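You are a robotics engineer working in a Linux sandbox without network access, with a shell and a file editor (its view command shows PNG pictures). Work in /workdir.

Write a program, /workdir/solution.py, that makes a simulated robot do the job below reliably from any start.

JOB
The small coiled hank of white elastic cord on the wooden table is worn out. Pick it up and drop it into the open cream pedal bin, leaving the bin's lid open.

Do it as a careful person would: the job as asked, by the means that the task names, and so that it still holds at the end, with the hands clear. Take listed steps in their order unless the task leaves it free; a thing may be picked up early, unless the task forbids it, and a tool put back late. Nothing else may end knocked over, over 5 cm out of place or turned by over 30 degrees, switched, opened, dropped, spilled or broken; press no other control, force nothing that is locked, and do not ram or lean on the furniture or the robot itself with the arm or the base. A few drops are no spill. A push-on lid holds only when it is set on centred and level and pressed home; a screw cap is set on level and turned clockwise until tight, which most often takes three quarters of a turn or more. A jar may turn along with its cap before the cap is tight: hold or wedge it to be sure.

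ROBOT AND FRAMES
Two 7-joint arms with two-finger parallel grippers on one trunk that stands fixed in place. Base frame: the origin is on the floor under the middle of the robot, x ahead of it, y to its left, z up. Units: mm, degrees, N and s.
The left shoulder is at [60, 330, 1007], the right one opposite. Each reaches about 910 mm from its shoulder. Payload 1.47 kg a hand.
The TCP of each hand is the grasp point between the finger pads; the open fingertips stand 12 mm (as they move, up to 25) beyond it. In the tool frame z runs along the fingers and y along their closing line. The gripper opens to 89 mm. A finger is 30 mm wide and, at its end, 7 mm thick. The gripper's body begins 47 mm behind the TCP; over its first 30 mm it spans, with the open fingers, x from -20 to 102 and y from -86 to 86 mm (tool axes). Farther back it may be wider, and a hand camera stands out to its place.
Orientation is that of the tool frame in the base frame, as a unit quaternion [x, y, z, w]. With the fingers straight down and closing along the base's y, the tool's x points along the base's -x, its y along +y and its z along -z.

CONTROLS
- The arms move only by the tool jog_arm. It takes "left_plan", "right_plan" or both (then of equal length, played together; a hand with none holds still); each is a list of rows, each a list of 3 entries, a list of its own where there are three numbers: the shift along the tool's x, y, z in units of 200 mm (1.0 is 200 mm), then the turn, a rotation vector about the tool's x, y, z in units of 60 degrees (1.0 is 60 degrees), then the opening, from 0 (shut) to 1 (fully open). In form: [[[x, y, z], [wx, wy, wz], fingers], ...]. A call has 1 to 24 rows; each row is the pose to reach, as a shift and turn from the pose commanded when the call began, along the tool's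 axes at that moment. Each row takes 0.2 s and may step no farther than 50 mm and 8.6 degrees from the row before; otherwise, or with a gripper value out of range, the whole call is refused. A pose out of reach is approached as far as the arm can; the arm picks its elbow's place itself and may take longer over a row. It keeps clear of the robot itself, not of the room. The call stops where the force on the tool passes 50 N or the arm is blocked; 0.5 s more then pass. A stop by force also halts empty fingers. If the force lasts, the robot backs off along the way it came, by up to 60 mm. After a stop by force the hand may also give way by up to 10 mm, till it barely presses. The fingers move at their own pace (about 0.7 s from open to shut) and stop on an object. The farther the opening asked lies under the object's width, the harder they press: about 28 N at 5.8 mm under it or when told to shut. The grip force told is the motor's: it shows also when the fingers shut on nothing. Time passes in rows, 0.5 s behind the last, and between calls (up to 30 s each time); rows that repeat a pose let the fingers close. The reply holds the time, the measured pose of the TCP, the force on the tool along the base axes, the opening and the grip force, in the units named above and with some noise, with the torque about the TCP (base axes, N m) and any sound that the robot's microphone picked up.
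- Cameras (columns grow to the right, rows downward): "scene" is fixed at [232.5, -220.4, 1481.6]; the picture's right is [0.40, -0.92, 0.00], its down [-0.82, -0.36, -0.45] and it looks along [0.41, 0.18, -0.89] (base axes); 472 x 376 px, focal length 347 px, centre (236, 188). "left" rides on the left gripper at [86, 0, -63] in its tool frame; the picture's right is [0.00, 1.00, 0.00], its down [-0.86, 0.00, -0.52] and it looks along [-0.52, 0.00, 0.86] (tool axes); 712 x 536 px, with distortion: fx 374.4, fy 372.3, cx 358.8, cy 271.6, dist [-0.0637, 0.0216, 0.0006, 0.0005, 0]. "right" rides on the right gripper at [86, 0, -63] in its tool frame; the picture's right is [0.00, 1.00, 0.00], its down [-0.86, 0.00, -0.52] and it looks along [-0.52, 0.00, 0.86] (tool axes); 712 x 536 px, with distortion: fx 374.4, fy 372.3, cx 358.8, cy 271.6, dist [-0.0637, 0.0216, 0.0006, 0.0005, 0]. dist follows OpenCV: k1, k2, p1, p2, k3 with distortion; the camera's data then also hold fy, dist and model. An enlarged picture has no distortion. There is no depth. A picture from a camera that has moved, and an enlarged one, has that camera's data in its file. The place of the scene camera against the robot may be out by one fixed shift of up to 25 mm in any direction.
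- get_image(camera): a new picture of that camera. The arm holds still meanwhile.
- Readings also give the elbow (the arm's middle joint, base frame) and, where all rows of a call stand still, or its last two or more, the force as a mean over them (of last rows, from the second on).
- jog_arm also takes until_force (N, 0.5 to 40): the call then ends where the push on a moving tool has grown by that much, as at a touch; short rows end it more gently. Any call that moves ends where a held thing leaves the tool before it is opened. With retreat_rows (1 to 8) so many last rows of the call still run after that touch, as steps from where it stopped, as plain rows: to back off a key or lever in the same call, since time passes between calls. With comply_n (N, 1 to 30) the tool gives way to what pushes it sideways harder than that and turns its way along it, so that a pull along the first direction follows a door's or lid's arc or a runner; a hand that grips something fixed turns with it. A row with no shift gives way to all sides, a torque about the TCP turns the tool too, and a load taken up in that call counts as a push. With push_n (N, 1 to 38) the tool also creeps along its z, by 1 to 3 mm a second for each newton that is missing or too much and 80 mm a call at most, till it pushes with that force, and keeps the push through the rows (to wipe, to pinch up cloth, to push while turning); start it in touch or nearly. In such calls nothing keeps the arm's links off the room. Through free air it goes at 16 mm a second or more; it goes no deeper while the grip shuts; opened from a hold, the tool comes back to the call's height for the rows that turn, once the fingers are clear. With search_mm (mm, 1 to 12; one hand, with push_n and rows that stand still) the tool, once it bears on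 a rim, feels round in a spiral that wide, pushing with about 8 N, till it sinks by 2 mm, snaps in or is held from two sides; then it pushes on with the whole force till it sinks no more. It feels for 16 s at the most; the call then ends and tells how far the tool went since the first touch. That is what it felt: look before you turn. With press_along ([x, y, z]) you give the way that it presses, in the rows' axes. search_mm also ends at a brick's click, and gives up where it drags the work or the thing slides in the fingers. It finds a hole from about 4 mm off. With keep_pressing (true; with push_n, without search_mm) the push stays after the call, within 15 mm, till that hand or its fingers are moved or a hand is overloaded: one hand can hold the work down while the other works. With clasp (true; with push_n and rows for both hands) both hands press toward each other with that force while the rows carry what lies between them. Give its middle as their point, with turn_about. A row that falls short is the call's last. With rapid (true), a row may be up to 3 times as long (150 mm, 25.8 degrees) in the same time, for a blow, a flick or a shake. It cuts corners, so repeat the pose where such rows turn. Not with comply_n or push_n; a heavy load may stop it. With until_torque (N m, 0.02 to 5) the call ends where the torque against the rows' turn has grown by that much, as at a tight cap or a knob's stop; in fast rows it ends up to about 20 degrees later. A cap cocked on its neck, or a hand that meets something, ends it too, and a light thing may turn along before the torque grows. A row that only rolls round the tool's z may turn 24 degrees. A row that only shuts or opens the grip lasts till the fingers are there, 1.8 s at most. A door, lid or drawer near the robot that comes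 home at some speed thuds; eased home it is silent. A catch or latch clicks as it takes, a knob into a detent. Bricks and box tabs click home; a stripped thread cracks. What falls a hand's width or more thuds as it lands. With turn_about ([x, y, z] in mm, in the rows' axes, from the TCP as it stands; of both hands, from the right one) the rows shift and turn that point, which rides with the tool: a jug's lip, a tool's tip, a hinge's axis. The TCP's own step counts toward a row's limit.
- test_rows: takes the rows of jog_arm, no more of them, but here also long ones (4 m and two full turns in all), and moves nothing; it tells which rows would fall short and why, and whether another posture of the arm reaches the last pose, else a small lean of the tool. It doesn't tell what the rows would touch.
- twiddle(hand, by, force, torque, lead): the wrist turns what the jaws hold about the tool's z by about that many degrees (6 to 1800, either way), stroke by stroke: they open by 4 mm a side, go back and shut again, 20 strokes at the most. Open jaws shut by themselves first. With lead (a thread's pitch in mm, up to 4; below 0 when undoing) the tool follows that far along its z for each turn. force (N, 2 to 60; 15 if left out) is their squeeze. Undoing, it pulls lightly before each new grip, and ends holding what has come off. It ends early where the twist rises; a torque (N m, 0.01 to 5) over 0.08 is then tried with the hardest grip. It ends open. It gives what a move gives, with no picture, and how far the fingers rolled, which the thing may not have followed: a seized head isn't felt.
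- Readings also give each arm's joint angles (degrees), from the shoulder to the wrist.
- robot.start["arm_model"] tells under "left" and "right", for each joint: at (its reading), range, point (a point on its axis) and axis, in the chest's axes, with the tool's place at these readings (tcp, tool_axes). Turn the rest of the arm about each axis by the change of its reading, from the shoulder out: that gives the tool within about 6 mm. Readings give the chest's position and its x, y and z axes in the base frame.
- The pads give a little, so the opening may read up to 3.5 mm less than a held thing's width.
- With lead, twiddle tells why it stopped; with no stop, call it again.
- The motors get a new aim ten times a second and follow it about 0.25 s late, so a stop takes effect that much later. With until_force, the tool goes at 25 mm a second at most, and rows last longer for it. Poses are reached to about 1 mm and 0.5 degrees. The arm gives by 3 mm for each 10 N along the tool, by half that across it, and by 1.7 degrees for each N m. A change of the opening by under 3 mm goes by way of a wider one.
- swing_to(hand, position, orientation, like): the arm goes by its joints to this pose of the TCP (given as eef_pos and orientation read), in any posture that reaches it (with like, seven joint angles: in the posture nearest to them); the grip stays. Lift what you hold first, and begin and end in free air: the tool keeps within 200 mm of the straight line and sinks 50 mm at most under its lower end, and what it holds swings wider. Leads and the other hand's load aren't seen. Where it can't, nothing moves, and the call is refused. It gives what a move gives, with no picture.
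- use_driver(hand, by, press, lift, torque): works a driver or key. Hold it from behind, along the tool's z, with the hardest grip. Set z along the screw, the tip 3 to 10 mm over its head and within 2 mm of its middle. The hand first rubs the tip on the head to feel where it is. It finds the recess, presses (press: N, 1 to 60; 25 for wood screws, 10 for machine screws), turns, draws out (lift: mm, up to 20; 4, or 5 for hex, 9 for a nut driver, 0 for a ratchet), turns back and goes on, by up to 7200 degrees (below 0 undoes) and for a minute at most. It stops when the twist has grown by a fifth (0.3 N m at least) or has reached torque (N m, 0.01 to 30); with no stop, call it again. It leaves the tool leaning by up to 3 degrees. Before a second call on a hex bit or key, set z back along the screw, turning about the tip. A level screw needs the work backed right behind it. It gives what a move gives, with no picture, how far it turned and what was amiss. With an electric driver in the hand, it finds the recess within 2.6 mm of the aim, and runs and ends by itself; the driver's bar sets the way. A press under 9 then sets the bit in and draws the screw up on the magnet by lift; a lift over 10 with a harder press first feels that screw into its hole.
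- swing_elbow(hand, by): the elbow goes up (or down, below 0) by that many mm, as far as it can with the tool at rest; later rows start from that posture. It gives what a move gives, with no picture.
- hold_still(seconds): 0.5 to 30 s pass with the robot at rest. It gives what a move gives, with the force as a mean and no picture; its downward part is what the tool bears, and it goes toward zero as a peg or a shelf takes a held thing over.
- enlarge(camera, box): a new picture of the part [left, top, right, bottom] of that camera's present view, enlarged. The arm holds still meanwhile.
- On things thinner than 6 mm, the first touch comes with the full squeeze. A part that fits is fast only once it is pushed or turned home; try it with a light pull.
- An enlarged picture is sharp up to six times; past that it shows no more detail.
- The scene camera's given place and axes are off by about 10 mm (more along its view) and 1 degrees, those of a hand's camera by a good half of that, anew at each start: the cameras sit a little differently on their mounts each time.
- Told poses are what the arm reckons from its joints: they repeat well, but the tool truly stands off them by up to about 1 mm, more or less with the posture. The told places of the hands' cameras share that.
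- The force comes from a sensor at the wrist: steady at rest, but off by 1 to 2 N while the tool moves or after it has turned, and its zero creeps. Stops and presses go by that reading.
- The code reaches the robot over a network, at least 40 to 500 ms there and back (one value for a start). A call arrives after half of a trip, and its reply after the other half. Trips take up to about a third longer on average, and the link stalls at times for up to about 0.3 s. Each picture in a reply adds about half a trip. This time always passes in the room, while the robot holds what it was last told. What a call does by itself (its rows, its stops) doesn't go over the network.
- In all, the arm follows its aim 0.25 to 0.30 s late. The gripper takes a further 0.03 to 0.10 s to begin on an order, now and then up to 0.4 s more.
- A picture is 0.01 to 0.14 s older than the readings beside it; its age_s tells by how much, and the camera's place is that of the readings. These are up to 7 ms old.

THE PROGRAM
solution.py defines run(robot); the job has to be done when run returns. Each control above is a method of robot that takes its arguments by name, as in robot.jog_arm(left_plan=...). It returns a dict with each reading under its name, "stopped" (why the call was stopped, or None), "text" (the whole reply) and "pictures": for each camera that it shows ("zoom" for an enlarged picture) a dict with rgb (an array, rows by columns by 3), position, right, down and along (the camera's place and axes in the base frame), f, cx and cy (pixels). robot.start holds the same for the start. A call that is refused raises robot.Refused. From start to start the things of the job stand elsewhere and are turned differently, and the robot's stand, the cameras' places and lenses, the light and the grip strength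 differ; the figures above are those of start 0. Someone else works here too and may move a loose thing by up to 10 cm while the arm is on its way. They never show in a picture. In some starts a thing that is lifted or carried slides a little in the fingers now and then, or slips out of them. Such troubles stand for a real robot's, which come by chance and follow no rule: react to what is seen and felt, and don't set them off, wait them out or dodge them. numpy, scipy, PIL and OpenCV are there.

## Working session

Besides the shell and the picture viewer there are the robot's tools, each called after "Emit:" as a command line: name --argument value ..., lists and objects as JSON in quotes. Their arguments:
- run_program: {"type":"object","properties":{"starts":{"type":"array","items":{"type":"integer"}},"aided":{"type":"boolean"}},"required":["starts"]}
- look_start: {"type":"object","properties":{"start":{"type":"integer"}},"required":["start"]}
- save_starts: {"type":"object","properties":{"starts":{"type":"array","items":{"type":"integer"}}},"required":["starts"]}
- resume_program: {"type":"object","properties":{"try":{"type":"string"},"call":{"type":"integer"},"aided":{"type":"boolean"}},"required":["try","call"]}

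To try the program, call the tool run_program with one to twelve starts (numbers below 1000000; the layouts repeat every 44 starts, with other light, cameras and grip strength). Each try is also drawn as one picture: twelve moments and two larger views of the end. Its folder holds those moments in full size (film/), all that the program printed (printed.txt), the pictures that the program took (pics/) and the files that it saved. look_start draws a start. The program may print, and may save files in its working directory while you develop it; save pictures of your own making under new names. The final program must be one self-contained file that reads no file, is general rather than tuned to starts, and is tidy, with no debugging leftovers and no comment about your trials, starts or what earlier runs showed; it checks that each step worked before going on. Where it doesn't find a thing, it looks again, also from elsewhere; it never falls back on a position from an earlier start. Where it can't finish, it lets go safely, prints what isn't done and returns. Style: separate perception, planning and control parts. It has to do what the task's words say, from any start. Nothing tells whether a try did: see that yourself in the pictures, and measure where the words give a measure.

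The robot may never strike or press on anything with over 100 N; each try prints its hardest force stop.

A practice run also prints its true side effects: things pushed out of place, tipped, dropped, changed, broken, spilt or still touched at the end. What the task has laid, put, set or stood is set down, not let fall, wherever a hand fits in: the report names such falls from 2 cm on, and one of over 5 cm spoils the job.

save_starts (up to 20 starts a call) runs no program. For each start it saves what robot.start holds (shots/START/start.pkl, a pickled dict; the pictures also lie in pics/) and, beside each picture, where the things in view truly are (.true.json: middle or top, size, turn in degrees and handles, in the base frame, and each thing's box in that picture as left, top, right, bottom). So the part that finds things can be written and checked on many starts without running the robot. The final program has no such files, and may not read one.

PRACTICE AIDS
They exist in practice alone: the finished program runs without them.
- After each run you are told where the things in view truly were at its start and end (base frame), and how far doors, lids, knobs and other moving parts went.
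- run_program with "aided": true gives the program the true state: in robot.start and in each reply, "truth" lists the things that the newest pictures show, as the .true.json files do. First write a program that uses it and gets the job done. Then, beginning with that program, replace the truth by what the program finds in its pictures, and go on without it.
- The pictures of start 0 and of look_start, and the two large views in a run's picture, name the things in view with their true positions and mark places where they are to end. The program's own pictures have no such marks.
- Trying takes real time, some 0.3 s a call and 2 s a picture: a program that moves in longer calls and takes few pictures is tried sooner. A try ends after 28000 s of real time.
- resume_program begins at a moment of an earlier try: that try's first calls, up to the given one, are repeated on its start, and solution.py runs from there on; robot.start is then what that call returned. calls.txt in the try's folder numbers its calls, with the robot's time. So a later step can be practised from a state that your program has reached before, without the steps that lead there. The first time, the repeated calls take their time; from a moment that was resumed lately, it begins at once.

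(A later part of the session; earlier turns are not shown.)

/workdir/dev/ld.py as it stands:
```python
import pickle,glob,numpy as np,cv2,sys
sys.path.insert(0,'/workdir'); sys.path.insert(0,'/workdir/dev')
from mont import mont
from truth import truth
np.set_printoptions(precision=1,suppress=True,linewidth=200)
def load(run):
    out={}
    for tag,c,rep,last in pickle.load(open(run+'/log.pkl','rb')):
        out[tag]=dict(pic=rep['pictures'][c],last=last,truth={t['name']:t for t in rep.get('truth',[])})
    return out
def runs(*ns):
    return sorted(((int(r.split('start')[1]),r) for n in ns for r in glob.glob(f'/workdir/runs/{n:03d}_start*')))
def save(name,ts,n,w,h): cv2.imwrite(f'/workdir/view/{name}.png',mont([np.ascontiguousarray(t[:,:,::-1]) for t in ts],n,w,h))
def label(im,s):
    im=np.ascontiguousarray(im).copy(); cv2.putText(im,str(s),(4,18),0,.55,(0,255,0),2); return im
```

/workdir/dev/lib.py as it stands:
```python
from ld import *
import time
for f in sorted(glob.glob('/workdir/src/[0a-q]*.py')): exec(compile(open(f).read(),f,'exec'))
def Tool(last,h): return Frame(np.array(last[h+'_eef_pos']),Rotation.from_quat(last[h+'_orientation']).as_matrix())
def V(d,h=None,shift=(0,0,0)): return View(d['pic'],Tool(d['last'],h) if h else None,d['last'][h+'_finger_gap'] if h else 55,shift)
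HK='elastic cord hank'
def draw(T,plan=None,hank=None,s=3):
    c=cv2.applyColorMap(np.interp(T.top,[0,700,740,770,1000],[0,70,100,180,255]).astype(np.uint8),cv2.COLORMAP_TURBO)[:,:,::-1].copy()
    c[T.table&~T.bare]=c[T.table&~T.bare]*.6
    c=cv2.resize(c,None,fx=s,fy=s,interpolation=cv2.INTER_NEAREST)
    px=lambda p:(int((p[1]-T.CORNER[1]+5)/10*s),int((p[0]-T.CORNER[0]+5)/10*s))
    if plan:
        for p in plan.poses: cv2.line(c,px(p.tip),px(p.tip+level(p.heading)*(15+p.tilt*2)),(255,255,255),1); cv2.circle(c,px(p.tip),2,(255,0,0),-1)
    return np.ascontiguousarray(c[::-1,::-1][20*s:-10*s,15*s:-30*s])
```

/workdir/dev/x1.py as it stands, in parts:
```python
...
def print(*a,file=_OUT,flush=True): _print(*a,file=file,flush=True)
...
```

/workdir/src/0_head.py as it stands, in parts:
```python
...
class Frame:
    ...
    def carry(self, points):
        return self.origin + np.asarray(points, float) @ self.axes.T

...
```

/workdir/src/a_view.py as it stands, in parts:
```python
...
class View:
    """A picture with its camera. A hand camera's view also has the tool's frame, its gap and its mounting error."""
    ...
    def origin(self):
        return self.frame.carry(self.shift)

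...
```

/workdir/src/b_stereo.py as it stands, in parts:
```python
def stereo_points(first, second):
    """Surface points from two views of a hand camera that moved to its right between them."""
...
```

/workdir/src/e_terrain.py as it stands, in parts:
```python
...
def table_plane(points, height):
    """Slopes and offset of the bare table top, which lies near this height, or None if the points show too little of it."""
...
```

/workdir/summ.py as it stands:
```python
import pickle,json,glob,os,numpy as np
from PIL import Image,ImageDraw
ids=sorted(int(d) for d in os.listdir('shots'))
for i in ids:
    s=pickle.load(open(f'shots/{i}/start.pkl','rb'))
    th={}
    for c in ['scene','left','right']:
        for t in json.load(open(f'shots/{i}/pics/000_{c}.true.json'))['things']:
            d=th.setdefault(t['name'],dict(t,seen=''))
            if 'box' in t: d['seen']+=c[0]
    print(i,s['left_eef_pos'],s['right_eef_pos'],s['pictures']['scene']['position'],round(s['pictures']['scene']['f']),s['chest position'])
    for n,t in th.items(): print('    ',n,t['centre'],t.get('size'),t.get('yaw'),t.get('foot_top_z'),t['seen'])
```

Emit:
run_program --starts '[15,16,17,18,19,20,21,22,23,24,25,26]'

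```text
start 15: the program ran to its end; ended at 75 s after 46 calls; force stops 0; side effects: none; picture: runs/032_start15/film.png
truly, at the start (base frame, mm): elastic cord hank middle [452.0, 266.0, 753.0], turned 1.0 degrees; pedal bin middle [531.0, -401.0, 172.0], turned 128.0 degrees; cotton square middle [675.0, 34.0, 763.0], its own corners [[571.0, 136.0, 764.0], [569.0, -58.0, 763.0], [767.0, -61.0, 763.0], [768.0, 133.0, 763.0]], 100% lying open; wool pressing mat middle [680.0, 38.0, 756.0], turned -90.0 degrees; stiff felt square middle [715.0, 225.0, 751.0], turned -96.0 degrees; die press lever middle [756.0, 330.0, 881.0], turned to -0.0 degrees (shut 0.0, open 36.0); stiff felt square middle [783.0, 225.0, 751.0], turned -87.0 degrees
truly, at the end (base frame, mm): elastic cord hank middle [464.0, -408.0, 26.0], turned 16.0 degrees; pedal bin middle [531.0, -401.0, 172.0], turned 128.0 degrees; tailor's chalk middle [611.0, 532.0, 753.0], turned -70.0 degrees
truly, parts that move: die press lever turns from 0 (shut) to 36 (open) degrees: -0 at the start, -0 to -0 on the way, -0 at the end; pedal bin lid turns from 0 (shut) to 94 (open) degrees: 94 at the start, 94 to 94 on the way, 94 at the end; left craft cupboard door turns from 0 (shut) to 108 (open) degrees: 0 at the start, 0 to 0 on the way, 0 at the end; pedal turns from 0 (shut) to 6 (open) degrees: -0 at the start, -0 to -0 on the way, -0 at the end
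Done: the hank lies in the bin.

start 16: the program ran to its end; ended at 97 s after 61 calls; force stops 0; side effects: none; picture: runs/032_start16/film.png
truly, at the start (base frame, mm): elastic cord hank middle [909.0, 168.0, 753.0], turned -164.0 degrees; pedal bin middle [606.0, -255.0, 172.0], turned -69.0 degrees
truly, at the end (base frame, mm): elastic cord hank middle [607.0, -202.0, 27.0], turned 26.0 degrees; pedal bin middle [606.0, -255.0, 172.0], turned -69.0 degrees
truly, parts that move: pedal bin lid turns from 0 (shut) to 94 (open) degrees: 94 at the start, 94 to 94 on the way, 94 at the end; left craft cupboard door turns from 0 (shut) to 108 (open) degrees: 0 at the start, 0 to 0 on the way, 0 at the end; pedal turns from 0 (shut) to 6 (open) degrees: -0 at the start, -0 to -0 on the way, -0 at the end
Done: the hank lies in the bin.

start 17: the program ran to its end; ended at 198 s after 106 calls; force stops 0; side effects: elastic hank on the floor; picture: runs/032_start17/film.png
truly, at the start (base frame, mm): elastic cord hank middle [906.0, 287.0, 753.0], turned -4.0 degrees; pedal bin middle [465.0, -297.0, 172.0], turned 87.0 degrees; sponge middle [875.0, -479.0, 816.0]; cotton square middle [961.0, -64.0, 763.0], its own corners [[959.0, 81.0, 764.0], [822.0, -54.0, 763.0], [958.0, -196.0, 763.0], [1097.0, -60.0, 763.0]], 100% lying open; wool pressing mat middle [967.0, -65.0, 756.0], turned -135.0 degrees
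truly, at the end (base frame, mm): elastic cord hank middle [614.0, 114.0, 3.0], turned -149.0 degrees; pedal bin middle [465.0, -297.0, 172.0], turned 87.0 degrees
truly, parts that move: pedal bin lid turns from 0 (shut) to 94 (open) degrees: 94 at the start, 94 to 94 on the way, 94 at the end; left craft cupboard door turns from 0 (shut) to 108 (open) degrees: 0 at the start, 0 to 0 on the way, 0 at the end
Not done: the hank is not in the bin, because the hank was not found on the table or in the bin after it left the fingers.

start 18: the program ran to its end; ended at 93 s after 61 calls; force stops 0; side effects: none; picture: runs/032_start18/film.png
truly, at the start (base frame, mm): elastic cord hank middle [791.0, 227.0, 753.0], turned 121.0 degrees; pedal bin middle [397.0, 86.0, 172.0], turned 10.0 degrees
truly, at the end (base frame, mm): elastic cord hank middle [383.0, 88.0, 27.0], turned -175.0 degrees; pedal bin middle [397.0, 86.0, 172.0], turned 10.0 degrees
truly, parts that move: pedal bin lid turns from 0 (shut) to 94 (open) degrees: 94 at the start, 94 to 94 on the way, 94 at the end; pedal turns from 0 (shut) to 6 (open) degrees: -0 at the start, -0 to -0 on the way, -0 at the end
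Done: the hank lies in the bin.

start 19: the program ran to its end; ended at 115 s after 73 calls; force stops 0; side effects: none; picture: runs/032_start19/film.png
truly, at the start (base frame, mm): elastic cord hank middle [798.0, 105.0, 753.0], turned 140.0 degrees; pedal bin middle [560.0, -130.0, 172.0], turned 112.0 degrees
truly, at the end (base frame, mm): elastic cord hank middle [842.0, 77.0, 753.0], turned 126.0 degrees; pedal bin middle [560.0, -130.0, 172.0], turned 112.0 degrees
Not done: the hank is not in the bin, because neither hand has a free way to the hank and on to the bin.

start 20: the program ran to its end; ended at 76 s after 48 calls; force stops 0; side effects: none; picture: runs/032_start20/film.png
truly, at the start (base frame, mm): elastic cord hank middle [735.0, 221.0, 753.0], turned -144.0 degrees; pedal bin middle [501.0, -143.0, 172.0], turned 117.0 degrees; sponge middle [875.0, -479.0, 816.0]
truly, at the end (base frame, mm): elastic cord hank middle [502.0, -143.0, 27.0], turned 170.0 degrees; pedal bin middle [501.0, -143.0, 172.0], turned 117.0 degrees
truly, parts that move: pedal bin lid turns from 0 (shut) to 94 (open) degrees: 94 at the start, 94 to 94 on the way, 94 at the end; pedal turns from 0 (shut) to 6 (open) degrees: -0 at the start, -0 to -0 on the way, -0 at the end; left craft cupboard door turns from 0 (shut) to 108 (open) degrees: 0 at the start, 0 to 0 on the way, 0 at the end
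Done: the hank lies in the bin.

start 21: the program ran to its end; ended at 64 s after 40 calls; force stops 0; side effects: none; picture: runs/032_start21/film.png
truly, at the start (base frame, mm): elastic cord hank middle [737.0, 348.0, 753.0], turned -48.0 degrees; pedal bin middle [433.0, -171.0, 172.0], turned -109.0 degrees
truly, at the end (base frame, mm): elastic cord hank middle [436.0, -117.0, 26.0], turned 25.0 degrees; pedal bin middle [433.0, -171.0, 172.0], turned -109.0 degrees
truly, parts that move: die press lever turns from 0 (shut) to 36 (open) degrees: -0 at the start, -0 to -0 on the way, -0 at the end; pedal bin lid turns from 0 (shut) to 94 (open) degrees: 94 at the start, 94 to 94 on the way, 94 at the end; pedal turns from 0 (shut) to 6 (open) degrees: -0 at the start, -0 to -0 on the way, -0 at the end
Done: the hank lies in the bin.

start 22: the program ran to its end; ended at 50 s after 34 calls; force stops 0; side effects: none; picture: runs/032_start22/film.png
truly, at the start (base frame, mm): elastic cord hank middle [832.0, 256.0, 753.0], turned -76.0 degrees; pedal bin middle [518.0, -262.0, 172.0], turned 105.0 degrees
truly, at the end (base frame, mm): elastic cord hank middle [832.0, 256.0, 753.0], turned -76.0 degrees; pedal bin middle [518.0, -262.0, 172.0], turned 105.0 degrees
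Not done: the hank is not in the bin, because neither hand has a free way to the hank and on to the bin.

start 23: the program ran to its end; ended at 84 s after 44 calls; force stops 0; side effects: none; picture: runs/032_start23/film.png
truly, at the start (base frame, mm): elastic cord hank middle [536.0, 265.0, 753.0], turned -23.0 degrees; pedal bin middle [630.0, -326.0, 172.0], turned -176.0 degrees; cotton square middle [725.0, -16.0, 763.0], its own corners [[621.0, 85.0, 764.0], [619.0, -108.0, 763.0], [816.0, -111.0, 763.0], [818.0, 83.0, 763.0]], 100% lying open; wool pressing mat middle [730.0, -12.0, 756.0], turned -90.0 degrees; die press lever middle [806.0, 280.0, 881.0], turned to -0.0 degrees (shut 0.0, open 36.0); stiff felt square middle [765.0, 175.0, 751.0], turned -96.0 degrees; sponge middle [958.0, -370.0, 816.0]
truly, at the end (base frame, mm): elastic cord hank middle [650.0, -351.0, 27.0], turned -50.0 degrees; pedal bin middle [630.0, -326.0, 172.0], turned -176.0 degrees
truly, parts that move: die press lever turns from 0 (shut) to 36 (open) degrees: -0 at the start, -0 to -0 on the way, -0 at the end; pedal bin lid turns from 0 (shut) to 94 (open) degrees: 94 at the start, 94 to 94 on the way, 94 at the end; left craft cupboard door turns from 0 (shut) to 108 (open) degrees: 0 at the start, 0 to 0 on the way, 0 at the end; pedal turns from 0 (shut) to 6 (open) degrees: -0 at the start, -0 to -0 on the way, -0 at the end
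Done: the hank lies in the bin.

start 24: the program ran to its end; ended at 257 s after 154 calls; force stops 0; side effects: none; picture: runs/032_start24/film.png
truly, at the start (base frame, mm): elastic cord hank middle [722.0, 100.0, 753.0], turned 99.0 degrees; pedal bin middle [485.0, -338.0, 172.0], turned -56.0 degrees
truly, at the end (base frame, mm): elastic cord hank middle [526.0, -313.0, 26.0], turned 84.0 degrees; pedal bin middle [485.0, -338.0, 172.0], turned -56.0 degrees
truly, parts that move: pedal bin lid turns from 0 (shut) to 94 (open) degrees: 94 at the start, 94 to 94 on the way, 94 at the end; left craft cupboard door turns from 0 (shut) to 108 (open) degrees: 0 at the start, 0 to 0 on the way, 0 at the end; pedal turns from 0 (shut) to 6 (open) degrees: -0 at the start, -0 to -0 on the way, -0 at the end
Done: the hank lies in the bin.

start 25: the program ran to its end; ended at 84 s after 46 calls; force stops 0; side effects: none; picture: runs/032_start25/film.png
truly, at the start (base frame, mm): elastic cord hank middle [825.0, 91.0, 753.0], turned -92.0 degrees; pedal bin middle [445.0, 97.0, 172.0], turned 38.0 degrees
truly, at the end (base frame, mm): elastic cord hank middle [634.0, 70.0, 753.0], turned -122.0 degrees; pedal bin middle [445.0, 97.0, 172.0], turned 38.0 degrees
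truly, parts that move: pedal bin lid turns from 0 (shut) to 94 (open) degrees: 94 at the start, 94 to 94 on the way, 94 at the end
Not done: the hank is not in the bin, because neither hand has a free way to the hank and on to the bin.

start 26: the program ran to its end; ended at 70 s after 43 calls; force stops 0; side effects: none; picture: runs/032_start26/film.png
truly, at the start (base frame, mm): elastic cord hank middle [597.0, 297.0, 753.0], turned -68.0 degrees; pedal bin middle [562.0, -303.0, 172.0], turned -84.0 degrees; sponge middle [1008.0, -220.0, 816.0]; cotton square middle [775.0, 134.0, 763.0], its own corners [[671.0, 235.0, 764.0], [669.0, 42.0, 763.0], [867.0, 39.0, 763.0], [868.0, 232.0, 763.0]], 100% lying open; wool pressing mat middle [780.0, 138.0, 756.0], turned -90.0 degrees
truly, at the end (base frame, mm): elastic cord hank middle [522.0, -310.0, 27.0], turned -178.0 degrees; pedal bin middle [562.0, -303.0, 172.0], turned -84.0 degrees
truly, parts that move: die press lever turns from 0 (shut) to 36 (open) degrees: -0 at the start, -0 to -0 on the way, -0 at the end; pedal bin lid turns from 0 (shut) to 94 (open) degrees: 94 at the start, 94 to 94 on the way, 94 at the end; left craft cupboard door turns from 0 (shut) to 108 (open) degrees: 0 at the start, 0 to 0 on the way, 0 at the end
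Done: the hank lies in the bin.
```

```bash
cd /workdir; python dev/summ.py 32; grep -vE "mounting|get_image|follow" runs/032_start17/trace.txt | grep -B14 -A8 "^drop(" | cut -c1-200 | tail -26
cat > dev/replay.py <<'E'
from lib import *
import re
def terrains(r):
    """Rebuild (hank, terrain, hand) for each plan_job call from the saved states."""
    return pickle.load(open(r+'/plans.pkl','rb'))
E
cat >> dev/dbg.py <<'E'
_PL=[]; _pj=plan_job
def plan_job(hank,terrain,*a):
    p=_pj(hank,terrain,*a)
    _PL.append(dict(hank=dict(hank.__dict__),terrain={k:v for k,v in terrain.__dict__.items() if k not in('bin','_sphere_floors')},bin=dict(terrain.bin.__dict__),args=a,poses=p and [dict(q.__dict__) for q in p.poses]))
    pickle.dump(_PL,open('plans.pkl','wb')); return p
E
```

```text
032_start15 surveys 4 
     446,270,752 r c0.98 h-18 t15 z380 t5 pinch 24.5/2.5 seen ok
032_start16 surveys 4 
     909,165,749 l>r c2.10 h-6 t55 z791 t55 pinch 25.2/1.6 
     664,27,752 r c0.03 h30 t0 z380 t0 pinch 24.8/1.3 seen ok
032_start17 surveys 12 
     901,285,758 l>r c2.31 h-24 t45 z800 t45 pinch 25.4/1.7 
     673,74,753 r c0.26 h30 t10 z380 t20 pinch 25.0/2.2 DROPFAIL notseen
032_start18 surveys 4 
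     791,227,749 l>l c2.87 h-72 t25 z791 t25 pinch 24.8/1.2 
     820,89,750 l c0.53 h-18 t25 z380 t0 pinch 25.9/1.5 seen ok
032_start19 surveys 6 
     794,101,766 l c0.99 h-60 t25 z423 t20 GRASPFAIL 
     839,78,747 l c5.36 h-42 t40 z421 t20 pinch 22.0/1.3 LIFTLOSS 
     839,78,743 l>l c5.41 h-36 t35 z785 t35 LEFT@[837.8, 80.7, 780.1] pinch 18.7/1.8 LIFTLOSS NOPLAN
032_start20 surveys 3 
     737,221,750 l c0.18 h6 t0 z380 t20 pinch 25.1/2.2 seen ok
032_start21 surveys 3 
     734,348,751 l c0.18 h-78 t0 z380 t5 pinch 25.5/2.4 seen ok
032_start22 surveys 4 
     832,253,771 l>r c2.20 h48 t35 z813 t35 NOTOUCH GRASPFAIL NOPLAN
032_start23 surveys 4 
     535,267,751 r c1.95 h102 t25 z380 t0 pinch 30.3/2.7 seen ok
032_start24 surveys 10 
     717,99,753 r c1.11 h66 t25 z380 t30 pinch 27.5/0.1 GRASPFAIL 
     723,100,751 r c0.80 h54 t25 z380 t30 GRASPFAIL 
     716,42,749 r c0.64 h78 t20 z380 t30 LEFT@[713.3, 40.3, 778.5] pinch 24.9/1.3 LEFT@[712.1, 41.8, 806.1] LIFTLOSS 
     713,46,751 r c0.54 h78 t20 z380 t30 pinch 24.1/0.0 GRASPFAIL 
     713,47,747 l>r c3.11 h42 t5 z789 t10 pinch 31.3/2.7 
     693,-81,750 r c0.18 h12 t0 z380 t30 pinch 25.2/2.6 seen ok
032_start25 surveys 4 
     825,96,750 l>r c2.09 h30 t45 z792 t45 pinch 27.5/1.1 NOPLAN
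032_start26 surveys 3 
     600,299,753 l c1.37 h-96 t0 z504 t55 pinch 25.1/2.0 seen ok
    #48 t98.3 jog_arm right n2 [672.3, 72.4, 778.3] ask 23.8 gap 24.6 gf 0.6 F [-0.3, -0.3, 2.0] el [ 290. -173. 1112.]  
    #49 t99.8 jog_arm right n2 [672.3, 72.4, 778.3] ask 23.4 gap 24.6 gf 0.6 F [0.0, -0.3, 2.9] el [ 290. -173. 1112.]  
    #50 t101.2 jog_arm right n2 [672.3, 72.4, 778.3] ask 23.0 gap 24.6 gf 0.8 F [0.0, -0.3, 3.0] el [ 290. -173. 1112.]  
    #51 t102.6 jog_arm right n2 [672.3, 72.4, 778.3] ask 22.6 gap 24.6 gf 4.5 F [0.1, -0.3, 3.1] el [ 290. -173. 1112.]  
    #52 t104.0 jog_arm right n2 [672.3, 72.4, 778.3] ask 23.4 gap 24.6 gf 4.5 F [0.2, -0.3, 3.1] el [ 290. -173. 1112.]  
    #53 t105.9 jog_arm right n2 [672.4, 71.9, 778.2] ask 24.2 gap 25.0 gf 0.9 F [1.2, -1.1, 2.6] el [ 290. -173. 1112.]  
    #54 t107.3 jog_arm right n2 [672.1, 72.2, 778.2] ask 23.9 gap 25.0 gf 0.9 F [1.0, -1.2, 2.5] el [ 290. -173. 1112.]  
    #55 t108.7 jog_arm right n2 [672.0, 72.4, 778.2] ask 23.6 gap 25.0 gf 2.2 F [0.9, -0.7, 2.8] el [ 290. -173. 1112.]  
  pinch(right, 25.3) -> True
grasp -> True
lift(right) ...
    #56 t110.0 jog_arm right n1 [671.1, 71.6, 818.2] ask 23.6 gap 25.0 gf 2.2 F [-0.1, -0.2, -1.4] el [ 284. -177. 1128.]  
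  holds(right) -> True
lift -> True
drop(right, [27: ..Pose([ 470. -292.  380.] 90 20)]) ...
    #57 t114.9 jog_arm right n19 [461.9, -300.1, 691.4] ask 23.6 gap 23.8 gf 0.0 F [0.1, 0.8, 0.1] el [ 220. -468. 1217.]  ['heard: thud, thud']
    #58 t116.3 jog_arm right n2 [462.0, -300.4, 691.4] ask 23.6 gap 23.8 gf 0.0 F [0.0, 0.2, 0.3] el [ 220. -467. 1217.]  
  holds(right) -> False
    #59 t117.6 jog_arm right n2 [461.9, -300.4, 691.4] ask 23.6 gap 23.8 gf 0.0 F [-0.1, 0.1, 0.2] el [ 220. -467. 1217.]  
  holds(right) -> False
  #60 t119.5 jog_arm right n2 [461.9, -300.4, 691.4] ask 55.0 gap 54.2 gf 0.0 F [-0.1, 0.1, 0.1] el [ 220. -467. 1217.]  
drop -> False
look_for_hank(right, [673.3  74.4 753.9], True) ...
```

```bash
cd /workdir && grep -vE "follow" runs/032_start22/trace.txt | sed -n '/^look_for_hank/,$p' | cut -c1-170 | head -60; cat > dev/t13.py <<'E'
from lib import *
for n in sys.argv[1:]:
  for i,r in runs(int(n)):
    L=[e for e in pickle.load(open(r+'/log.pkl','rb')) if e[1]=='get_image' and e[2]['camera']!='scene']
    o=[]
    for a,b in zip(L,L[1:]):
        if b[0]-a[0]!=2 or a[2]!=b[2]: continue
        h=a[2]['camera']; va,vb=[View(e[3]['pictures'][h]) for e in (a,b)]
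        if va.origin[2]<1100: continue
        for v,e in((va,a),(vb,b)): v.tool=Tool(e[4],h)
        P=stereo_points(va,vb); pl=table_plane(P,755); fl=P[np.abs(P[:,2])<150,2]
        lag=[np.linalg.norm(v.tool.carry([86,0,-63])-v.origin) for v in (va,vb)]
        if pl is not None: m=np.median(P[np.abs(P[:,2]-755)<30],0); o.append(f"#{a[0]} {m[:2]@pl[:2]+pl[2]:.0f} fl {np.median(fl) if len(fl)>3000 else np.nan:.0f} age {a[3]['pictures'][h].get('age_s')} {b[3]['pictures'][h].get('age_s')} lag {lag[0]:.1f} {lag[1]:.1f}")
    print(i,' | '.join(o[:4]))
E
cd dev; python t13.py 32
```

```text
look_for_hank(None, None, False) ...
  #12 t18.9 swing_to right n0 [330.1, -599.7, 1100.2] ask 0.0 gap 54.9 gf 0.0 F [2.3, -0.2, -0.9] el [  28. -302. 1302.]  
  #13 get_image {'camera': 'scene'} 
  #14 enlarge {'camera': 'scene', 'box': [336, 267, 415, 329]} 
  find_hank([854. 258. 750.], 40) -> Hank([851.4 254.  750. ] yaw -74 side 1 sc 0.83)
  survey(left, [851.4 254.  750. ]) ...
    #15 t21.1 swing_to left n0 [782.2, 289.4, 1097.3] ask 0.0 gap 54.9 gf 0.0 F [-1.5, -0.3, -1.4] el [ 245.  323. 1240.]  
    #16 get_image {'camera': 'left'} 
    mounting_error([]) -> [-2.4  6.   1.2]
      #17 t22.4 jog_arm left n2 [775.8, 231.8, 1096.8] ask 55.0 gap 54.9 gf 0.1 F [-1.5, -0.4, -1.4] el [ 242.  306. 1241.]  
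    #18 get_image {'camera': 'left'} 
    mounting_error([, ]) -> [-2.4  5.7  0.9]
  survey -> [, arr(206065, 3)]
  find_hank([851.4 254.  750. ], 400) -> Hank([833.1 255.  750. ] yaw -72 side 1 sc 0.80)
  find_hank([833.1 255.  771.9], 60) -> Hank([832.1 253.7 771.9] yaw -72 side 1 sc 0.79)
  table_level(arr(206065, 3), Hank([832.1 253.7 771.9] yaw -72 side 1 sc 0.79)) -> 770.1
  survey(left, [614.8 166.2 733.5]) ...
    #19 t25.6 swing_to left n0 [563.1, 212.5, 1096.9] ask 0.0 gap 54.9 gf 0.1 F [-1.6, -0.7, -1.5] el [  38.  334. 1304.]  
    #20 get_image {'camera': 'left'} 
    mounting_error([, , ]) -> [-2.4  5.7  1.1]
      #21 t26.9 jog_arm left n2 [546.2, 155.6, 1096.7] ask 55.0 gap 54.9 gf 0.0 F [-1.4, -0.7, -1.7] el [  36.  330. 1304.]  
    #22 get_image {'camera': 'left'} 
    mounting_error([, , ]) -> [-2.4  5.7  1.1]
  survey -> [, arr(210239, 3)]
look_for_hank -> [left, Hank([832.1 253.7 771.9] yaw -72 side 1 sc 0.79)]
plan_job(Hank([832.1 253.7 771.9] yaw -72 side 1 sc 0.79), left, [], True) -> Plan(left>right cost 2.20 n 9 Pose([832.1 253.7 813.4] 48 35)..Pose([640.   60.  813.4] 0 35
grasp(left, Hank([832.1 253.7 771.9] yaw -72 side 1 sc 0.79), Pose([832.1 253.7 813.4] 48 35)) ...
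  plan_travel(left, Pose([ 558.4  151.6 1075. ] -16 30), Pose([839.6 262.5 822.3] 48 35)) -> [13: ..Pose([839.6 262.5 822.3] 48 35)]
    #23 t32.6 jog_arm left n13 [829.5, 251.7, 842.8] ask 55.0 gap 54.9 gf 0.1 F [-1.3, -0.8, -1.5] el [ 328.  236. 1096.]  
  #24 get_image {'camera': 'left'} 
  mounting_error([, , ]) -> [-2.4  5.7  0.9]
  find_hank([832.1 253.7 771.9], 40) -> Hank([833.7 257.9 771.9] yaw -74 side 1 sc 0.77)
      #25 t34.6 jog_arm left n1 [832.1, 255.2, 817.0] ask 55.0 gap 54.9 gf 0.0 F [-1.6, -0.4, -1.6] el [ 333.  237. 1082.]  
      #26 t38.7 jog_arm left n13 [832.0, 255.4, 779.6] ask 55.0 gap 54.9 gf 0.0 F [0.0, 0.1, 0.2] el [ 337.  237. 1062.]  
  touch_down(left, Pose([841.4 266.7 777.3] 48 35)) -> None
  #27 t39.7 jog_arm left n2 [832.1, 255.4, 779.8] ask 55.0 gap 54.9 gf 0.1 F [-0.1, -0.1, 0.1] el [ 337.  237. 1063.]  
    #28 t41.3 jog_arm left n1 [831.9, 256.2, 823.6] ask 55.0 gap 54.9 gf 0.0 F [-0.1, 0.3, 0.2] el [ 332.  238. 1086.]  
grasp -> False
look_for_hank(left, [832.1 253.7 771.9], False) ...
  survey(left, [832.1 253.7 771.9]) ...
    plan_travel(left, Pose([841.4 266.7 804.3] 48 35), Pose([ 791.5  270.7 1075. ] -5 30)) -> [9: ..Pose([ 791.5  270.7 1075. ] -5 30)]
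      #29 t43.9 jog_arm left n9 [779.0, 272.0, 1096.4] ask 55.0 gap 54.9 gf 0.1 F [-0.2, -0.3, -0.3] el [ 242.  322. 1242.]  
    #30 t44.8 swing_to left n0 [772.5, 288.8, 1095.2] ask 0.0 gap 54.9 gf 0.1 F [-0.4, -0.4, 0.0] el [ 234.  324. 1248.]  
    #31 get_image {'camera': 'left'} 
    mounting_error([, , ]) -> [-2.4  5.7  1. ]
      #32 t46.9 jog_arm left n2 [766.5, 230.6, 1096.8] ask 55.0 gap 54.9 gf 0.0 F [-0.1, 0.0, -0.3] el [ 233.  307. 1248.]  
    #33 get_image {'camera': 'left'} 
    mounting_error([, , ]) -> [-2.4  5.7  1. ]
  survey -> [, arr(233418, 3)]
  find_hank([832.1 253.7 770.1], 400) -> Hank([832.2 254.7 770.1] yaw -72 side 1 sc 0.79)
  find_hank([832.2 254.7 736.1], 60) -> Hank([834.4 256.6 736.1] yaw -76 side 1 sc 0.78)
look_for_hank -> [left, Hank([834.4 256.6 736.1] yaw -76 side 1 sc 0.78)]
plan_job(Hank([834.4 256.6 736.1] yaw -76 side 1 sc 0.78), left, [48.0], True) -> None
#34 t50.3 swing_to left n0 [329.3, 600.7, 1100.6] ask 0.0 gap 54.9 gf 0.2 F [-0.7, 0.3, 0.8] el [  27.  300. 1301.]  
15 #9 756 fl -1 age 0.023 0.053 lag 0.6 0.9 | #16 743 fl -24 age 0.033 0.039 lag 1.2 0.6 | #18 747 fl 101 age 0.039 0.028 lag 0.6 0.7 | #20 747 fl 4 age 0.028 0.031 lag 0.7 0.5
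16 #9 754 fl 9 age 0.037 0.026 lag 0.7 0.6 | #16 750 fl 2 age 0.035 0.034 lag 0.9 0.4 | #18 749 fl -11 age 0.034 0.049 lag 0.4 0.8 | #20 747 fl -16 age 0.049 0.025 lag 0.8 0.4
17 #16 755 fl 25 age 0.028 0.041 lag 0.7 1.6 | #20 749 fl 6 age 0.041 0.048 lag 1.3 1.5 | #39 746 fl -13 age 0.041 0.048 lag 1.1 1.1 | #63 746 fl -3 age 0.043 0.023 lag 1.3 1.8
18 #9 748 fl -11 age 0.044 0.028 lag 0.9 0.8 | #16 743 fl -12 age 0.026 0.02 lag 0.9 1.6 | #20 748 fl 3 age 0.026 0.039 lag 1.2 2.0 | #42 744 fl -21 age 0.049 0.029 lag 1.2 1.6
19 #16 760 fl -7 age 0.124 0.133 lag 1.7 1.0 | #20 754 fl -2 age 0.117 0.132 lag 0.9 0.7 | #32 745 fl -50 age 0.134 0.125 lag 0.8 0.8 | #49 747 fl -55 age 0.12 0.112 lag 1.0 1.6
20 #16 754 fl 24 age 0.024 0.025 lag 1.4 1.3 | #20 755 fl 9 age 0.022 0.03 lag 1.3 1.4
21 #16 742 fl 10 age 0.052 0.035 lag 1.2 0.7 | #20 742 fl 0 age 0.034 0.027 lag 1.4 1.1
22 #9 741 fl -41 age 0.123 0.103 lag 1.1 0.9 | #16 772 fl 120 age 0.132 0.122 lag 1.2 1.1 | #20 742 fl -48 age 0.111 0.108 lag 1.0 1.2 | #31 735 fl -74 age 0.101 0.119 lag 1.7 0.8
23 #9 746 fl 6 age 0.034 0.041 lag 1.0 0.6 | #16 756 fl 25 age 0.024 0.021 lag 0.7 0.9 | #18 763 fl 57 age 0.021 0.023 lag 0.9 1.3 | #20 756 fl 7 age 0.023 0.019 lag 1.3 0.9
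24 #9 751 fl 3 age 0.027 0.046 lag 0.8 0.6 | #16 751 fl 11 age 0.017 0.049 lag 0.7 1.5 | #18 748 fl 8 age 0.049 0.047 lag 1.5 1.1 | #20 753 fl 22 age 0.047 0.032 lag 1.1 0.5
25 #9 756 fl 3 age 0.036 0.033 lag 0.7 0.8 | #16 755 fl 25 age 0.051 0.034 lag 1.9 1.5 | #20 756 fl 20 age 0.045 0.032 lag 0.7 1.5 | #43 735 fl -25 age 0.034 0.048 lag 3.7 3.4
26 #17 757 fl -24 age 0.046 0.055 lag 0.7 0.8 | #19 757 fl -16 age 0.055 0.05 lag 0.8 0.8 | #21 758 fl 4 age 0.05 0.04 lag 0.8 1.6
```

```bash
cd /workdir && cat build.sh && wc -l src/*.py && cat src/0_head.py src/a_view.py src/b_stereo.py
```

```text
#!/bin/sh
cd /workdir
cat src/*.py > solution.py
[ "$1" = dbg ] && cat dev/dbg.py >> solution.py
[ -n "$2" ] && cat "$2" >> solution.py
python -m py_compile solution.py && rm -rf __pycache__ && wc -l solution.py
  118 src/0_head.py
   79 src/a_view.py
   24 src/b_stereo.py
   81 src/c_hank.py
   58 src/d_bin.py
   96 src/e_terrain.py
  264 src/p_plan.py
  131 src/r_arm.py
  199 src/s_job.py
 1050 total
"""Pick up the hank of elastic cord and drop it into the open pedal bin.

Perception finds the hank, the bin and the relief of the room in the pictures. Planning chooses the
hand, the grasp and the way to the bin. Control moves the arms and checks every step.
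Lengths are in mm and angles in degrees, in the robot's base frame unless said otherwise.
"""
from dataclasses import dataclass, replace

import cv2
import numpy as np
from scipy import ndimage
from scipy.spatial import cKDTree
from scipy.spatial.transform import Rotation

# The hank lying flat, about its middle: a loop and a cut tail, tied by a pink band.
HANK_OUTLINE = np.array([
    (-14.6, -6.1), (-2.5, -11.9), (-2.9, -6.7), (-2.2, 0.5), (2.5, -2.9), (7.9, -4.6), (10.6, -3.7), (14.6, 4.6),
    (13.0, 8.0), (8.9, 10.6), (4.0, 11.9), (-0.8, 10.9), (-2.8, 7.7), (-5.3, 6.2), (-5.3, 3.5), (-9.8, 1.1)])
HANK_BAND = np.array([-2.5, 3.8])
HANK_THICKNESS = 7.0
TAIL_NORMAL = 62.0  # closing along this direction lays one pad flat on the cut tail

BIN_RADIUS = 125.0
BIN_HEIGHT = 345.0
BIN_BOTTOM = 25.0
LID_OFFSET = 148.0  # from the bin's axis to the middle of the upright lid
LID_LEVEL = 474.0
USUAL_TABLE_HEIGHT = 750.0  # only aims the first look

SHOULDERS = {"left": np.array([60.0, 330.0, 1007.0]), "right": np.array([60.0, -330.0, 1007.0])}
SIDES = {"left": 1, "right": -1}
FULL_GAP = 88.9
OPEN_GAP = 55.0
FINGER_WIDTH = 30.0
TIP_OPEN = 22.3  # fingertips beyond the TCP at OPEN_GAP
TIP_SHUT = 25.2  # and when shut on the hank
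UP = np.array([0.0, 0.0, 1.0])


# ------------------------------------------------------------------------------------------------ geometry

def wrap(angle, period=360.0):
    return (angle + period / 2) % period - period / 2


def level(angle):
    """Horizontal unit vectors at these angles from the x axis."""
    angle = np.radians(angle)
    return np.stack([np.cos(angle), np.sin(angle), np.zeros_like(angle)], -1)


def bearing(origin, target):
    offset = np.asarray(target) - origin
    return np.degrees(np.arctan2(offset[..., 1], offset[..., 0]))


def span(a, b):
    """Horizontal distance."""
    return np.linalg.norm(np.asarray(a)[..., :2] - np.asarray(b)[..., :2], axis=-1)


def at_height(point, z):
    return np.array([point[0], point[1], z], float)


def tip_beyond(gap):
    """How far the fingertips stand beyond the TCP at this gap."""
    return np.interp(gap, (25, OPEN_GAP), (TIP_SHUT, TIP_OPEN))


def level_grid(centre, half, step):
    """A square of points on the level of `centre`, with x along the columns and y along the rows."""
    offsets = np.arange(-round(half / step), round(half / step) + 1) * step
    x, y = np.meshgrid(centre[0] + offsets, centre[1] + offsets)
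    return np.stack([x, y, np.full(x.shape, float(centre[2]))], -1)


@dataclass
class Frame:
    """An origin and its axes, as columns; that of a tool has the TCP as its origin."""
    origin: np.ndarray
    axes: np.ndarray

    @property
    def inverse(self):
        return Frame(-self.origin @ self.axes, self.axes.T)

    def carry(self, points):
        return self.origin + np.asarray(points, float) @ self.axes.T

    def then(self, inner):
        return Frame(self.carry(inner.origin), self.axes @ inner.axes)


@dataclass
class Pose:
    """A tool pose with a level closing line, or an array of them.

    The fingers end at `tip` when shut and lean from straight down by `tilt` toward `heading`, the camera's side.
    """
    tip: np.ndarray
    heading: float
    tilt: float

    @property
    def axes(self):
        ahead, tilt = level(self.heading), np.radians(self.tilt)[..., None]
        x, z = ahead * np.cos(tilt) + UP * np.sin(tilt), ahead * np.sin(tilt) - UP * np.cos(tilt)
        return np.stack([x, np.cross(z, x), z], -1)

    @property
    def frame(self):
        return Frame(self.tip - TIP_SHUT * self.axes[..., 2], self.axes)

    def raised(self, by):
        return replace(self, tip=self.tip + by * UP)


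# ---------------------------------------------------------------------------------------------- perception

class View:
    """A picture with its camera. A hand camera's view also has the tool's frame, its gap and its mounting error."""

    def __init__(self, picture, tool=None, gap=OPEN_GAP, shift=(0.0, 0.0, 0.0)):
        self.rgb = np.ascontiguousarray(picture["rgb"])
        self.axes = np.array([picture["right"], picture["down"], picture["along"]], float)
        self.frame = Frame(np.array(picture["position"], float), self.axes.T)  # as told
        self.focal = np.array([picture["f"], picture.get("fy", picture["f"])], float)
        self.centre = np.array([picture["cx"], picture["cy"]], float)
        self.dist = np.array(picture.get("dist", np.zeros(5)), float)
        self.size = np.array(self.rgb.shape[1::-1])
        self.tool, self.gap, self.shift = tool, gap, np.array(shift, float)

    @property
    def origin(self):
        return self.frame.carry(self.shift)

    def project(self, points):
        """Pixels of base-frame points, far outside the picture for those behind or beside the lens."""
        local = (np.asarray(points, float) - self.origin) @ self.axes.T
        depth = np.maximum(local[..., 2], 1e-6)
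        x, y = local[..., 0] / depth, local[..., 1] / depth
        r2 = x * x + y * y
        k1, k2, p1, p2, k3 = self.dist
        gain = 1 + r2 * (k1 + r2 * (k2 + r2 * k3))
        u = x * gain + 2 * p1 * x * y + p2 * (r2 + 2 * x * x)
        v = y * gain + 2 * p2 * x * y + p1 * (r2 + 2 * y * y)
        return np.where((r2 < 4)[..., None], np.stack([u, v], -1) * self.focal + self.centre, -1e4)

    def sample(self, image, points):
        """Values of an image of this view at a two-dimensional array of base-frame points."""
        return cv2.remap(image, self.project(points).astype(np.float32), None, cv2.INTER_LINEAR,
                         borderMode=cv2.BORDER_REPLICATE)

    def colours(self, points):
        return self.sample(self.rgb.astype(np.float32), points)

    def shows(self, points, margin=1.5):
        """Which of a two-dimensional array of points lie in the picture and not behind the camera's own fingers."""
        mask = np.zeros(self.rgb.shape[:2], np.uint8)
        mask[2:-2, 2:-2] = 255
        if self.tool is not None:
            inner, half = self.gap / 2 - margin, FINGER_WIDTH / 2 + margin
            end = tip_beyond(self.gap) + margin
            section = [(inner, end), (inner + 8 + 2 * margin, end), (inner + 16 + 2 * margin, -6),
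                       (inner + 45, -30), (inner, -30)]
            for side in (1, -1):
                corners = self.tool.carry([(x, side * y, z) for x in (half, -half) for y, z in section])
                cv2.fillConvexPoly(mask, cv2.convexHull(self.project(corners).astype(np.int32)), 0)
        return self.sample(mask, points) == 255


def mounting_error(views):
    """How far a hand camera sits from its told place, along the picture's axes, or None if that isn't clear.

    It is the shift that best lays the outline of the opened fingertips on their dark image in these views.
    """
    view = views[-1]
    brightest = np.max([np.log(other.rgb.mean(2, dtype=np.float32) + 10) for other in views], axis=0)
    brightest = cv2.GaussianBlur(brightest, (0, 0), 1.0)
    pad, back, front = OPEN_GAP / 2, OPEN_GAP / 2 + 7.5, 12.0
    edges = np.array([((x, pad, TIP_OPEN - 0.5), (0, -1, 0)) for x in np.linspace(-11, 9, 6)]
                     + [((front, y, TIP_OPEN), (0.7, 0, 0.7)) for y in np.linspace(pad + 2.5, back - 1, 6)]
                     + [((front, back, z), (0, 1, 0)) for z in np.linspace(TIP_OPEN - 11, TIP_OPEN - 2, 4)])
    points, outward = np.concatenate([edges, edges * (1, -1, 1)]).transpose(1, 0, 2)
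    shift, contrast = np.zeros(3), 0.0
    for reach, step, depth in ((18, 1.2, 1.2), (1.5, 0.25, 0.6)):
        offsets = np.arange(-reach, reach + step / 2, step)
        shifts = shift + np.stack(np.meshgrid(offsets, offsets, offsets), -1).reshape(-1, 3)
        moved = ((shifts - view.shift) @ view.axes)[:, None]
        outside, inside = (view.sample(brightest, view.tool.carry(points + way * outward) - moved)
                           for way in (depth, -depth))
        contrasts = np.minimum(outside - inside, 1.3).mean(1)
        shift, contrast = shifts[contrasts.argmax()], contrasts.max()
    return shift if contrast > 0.3 else None


def stereo_points(first, second):
    """Surface points from two views of a hand camera that moved to its right between them."""
    base = np.linalg.norm(second.origin - first.origin)
    right = (second.origin - first.origin) / base
    down = np.cross(first.axes[2], right)
    down /= np.linalg.norm(down)
    focal, (width, height), reach = first.focal[0], first.size, 144
    u, v = np.meshgrid(np.arange(width + reach, dtype=np.float32), np.arange(height, dtype=np.float32))
    rays = np.stack([u - reach - width / 2, v - height / 2, np.full_like(u, focal)], -1) / focal
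    rays = rays @ np.array([right, down, np.cross(right, down)])
    pair = [cv2.GaussianBlur(view.colours(view.origin + rays), (0, 0), 0.8) for view in (first, second)]
    matcher = cv2.StereoSGBM_create(0, reach, 7, P1=600, P2=5000, disp12MaxDiff=1, preFilterCap=31, uniquenessRatio=12,
                                    speckleWindowSize=250, speckleRange=1, mode=cv2.STEREO_SGBM_MODE_HH)
    disparity = matcher.compute(*(image.astype(np.uint8) for image in pair)).astype(np.float32) / 16
    points = first.origin + rays * (focal * base / np.maximum(disparity, 1))[..., None]

    # Blank surfaces match anywhere, so only matches whose fine detail agrees are kept.
    a, b = (grey - cv2.GaussianBlur(grey, (0, 0), 4) for grey in (image.mean(2) for image in pair))
    b = cv2.remap(b, u - disparity, v, cv2.INTER_LINEAR)
    ab, aa, bb = (cv2.blur(product, (13, 13)) for product in (a * b, a * a, b * b))
    alike = ab > 0.6 * np.sqrt(np.abs(aa * bb))
    return points[(disparity > 4) & alike & first.shows(points, margin=3) & second.shows(points, margin=3)]
```

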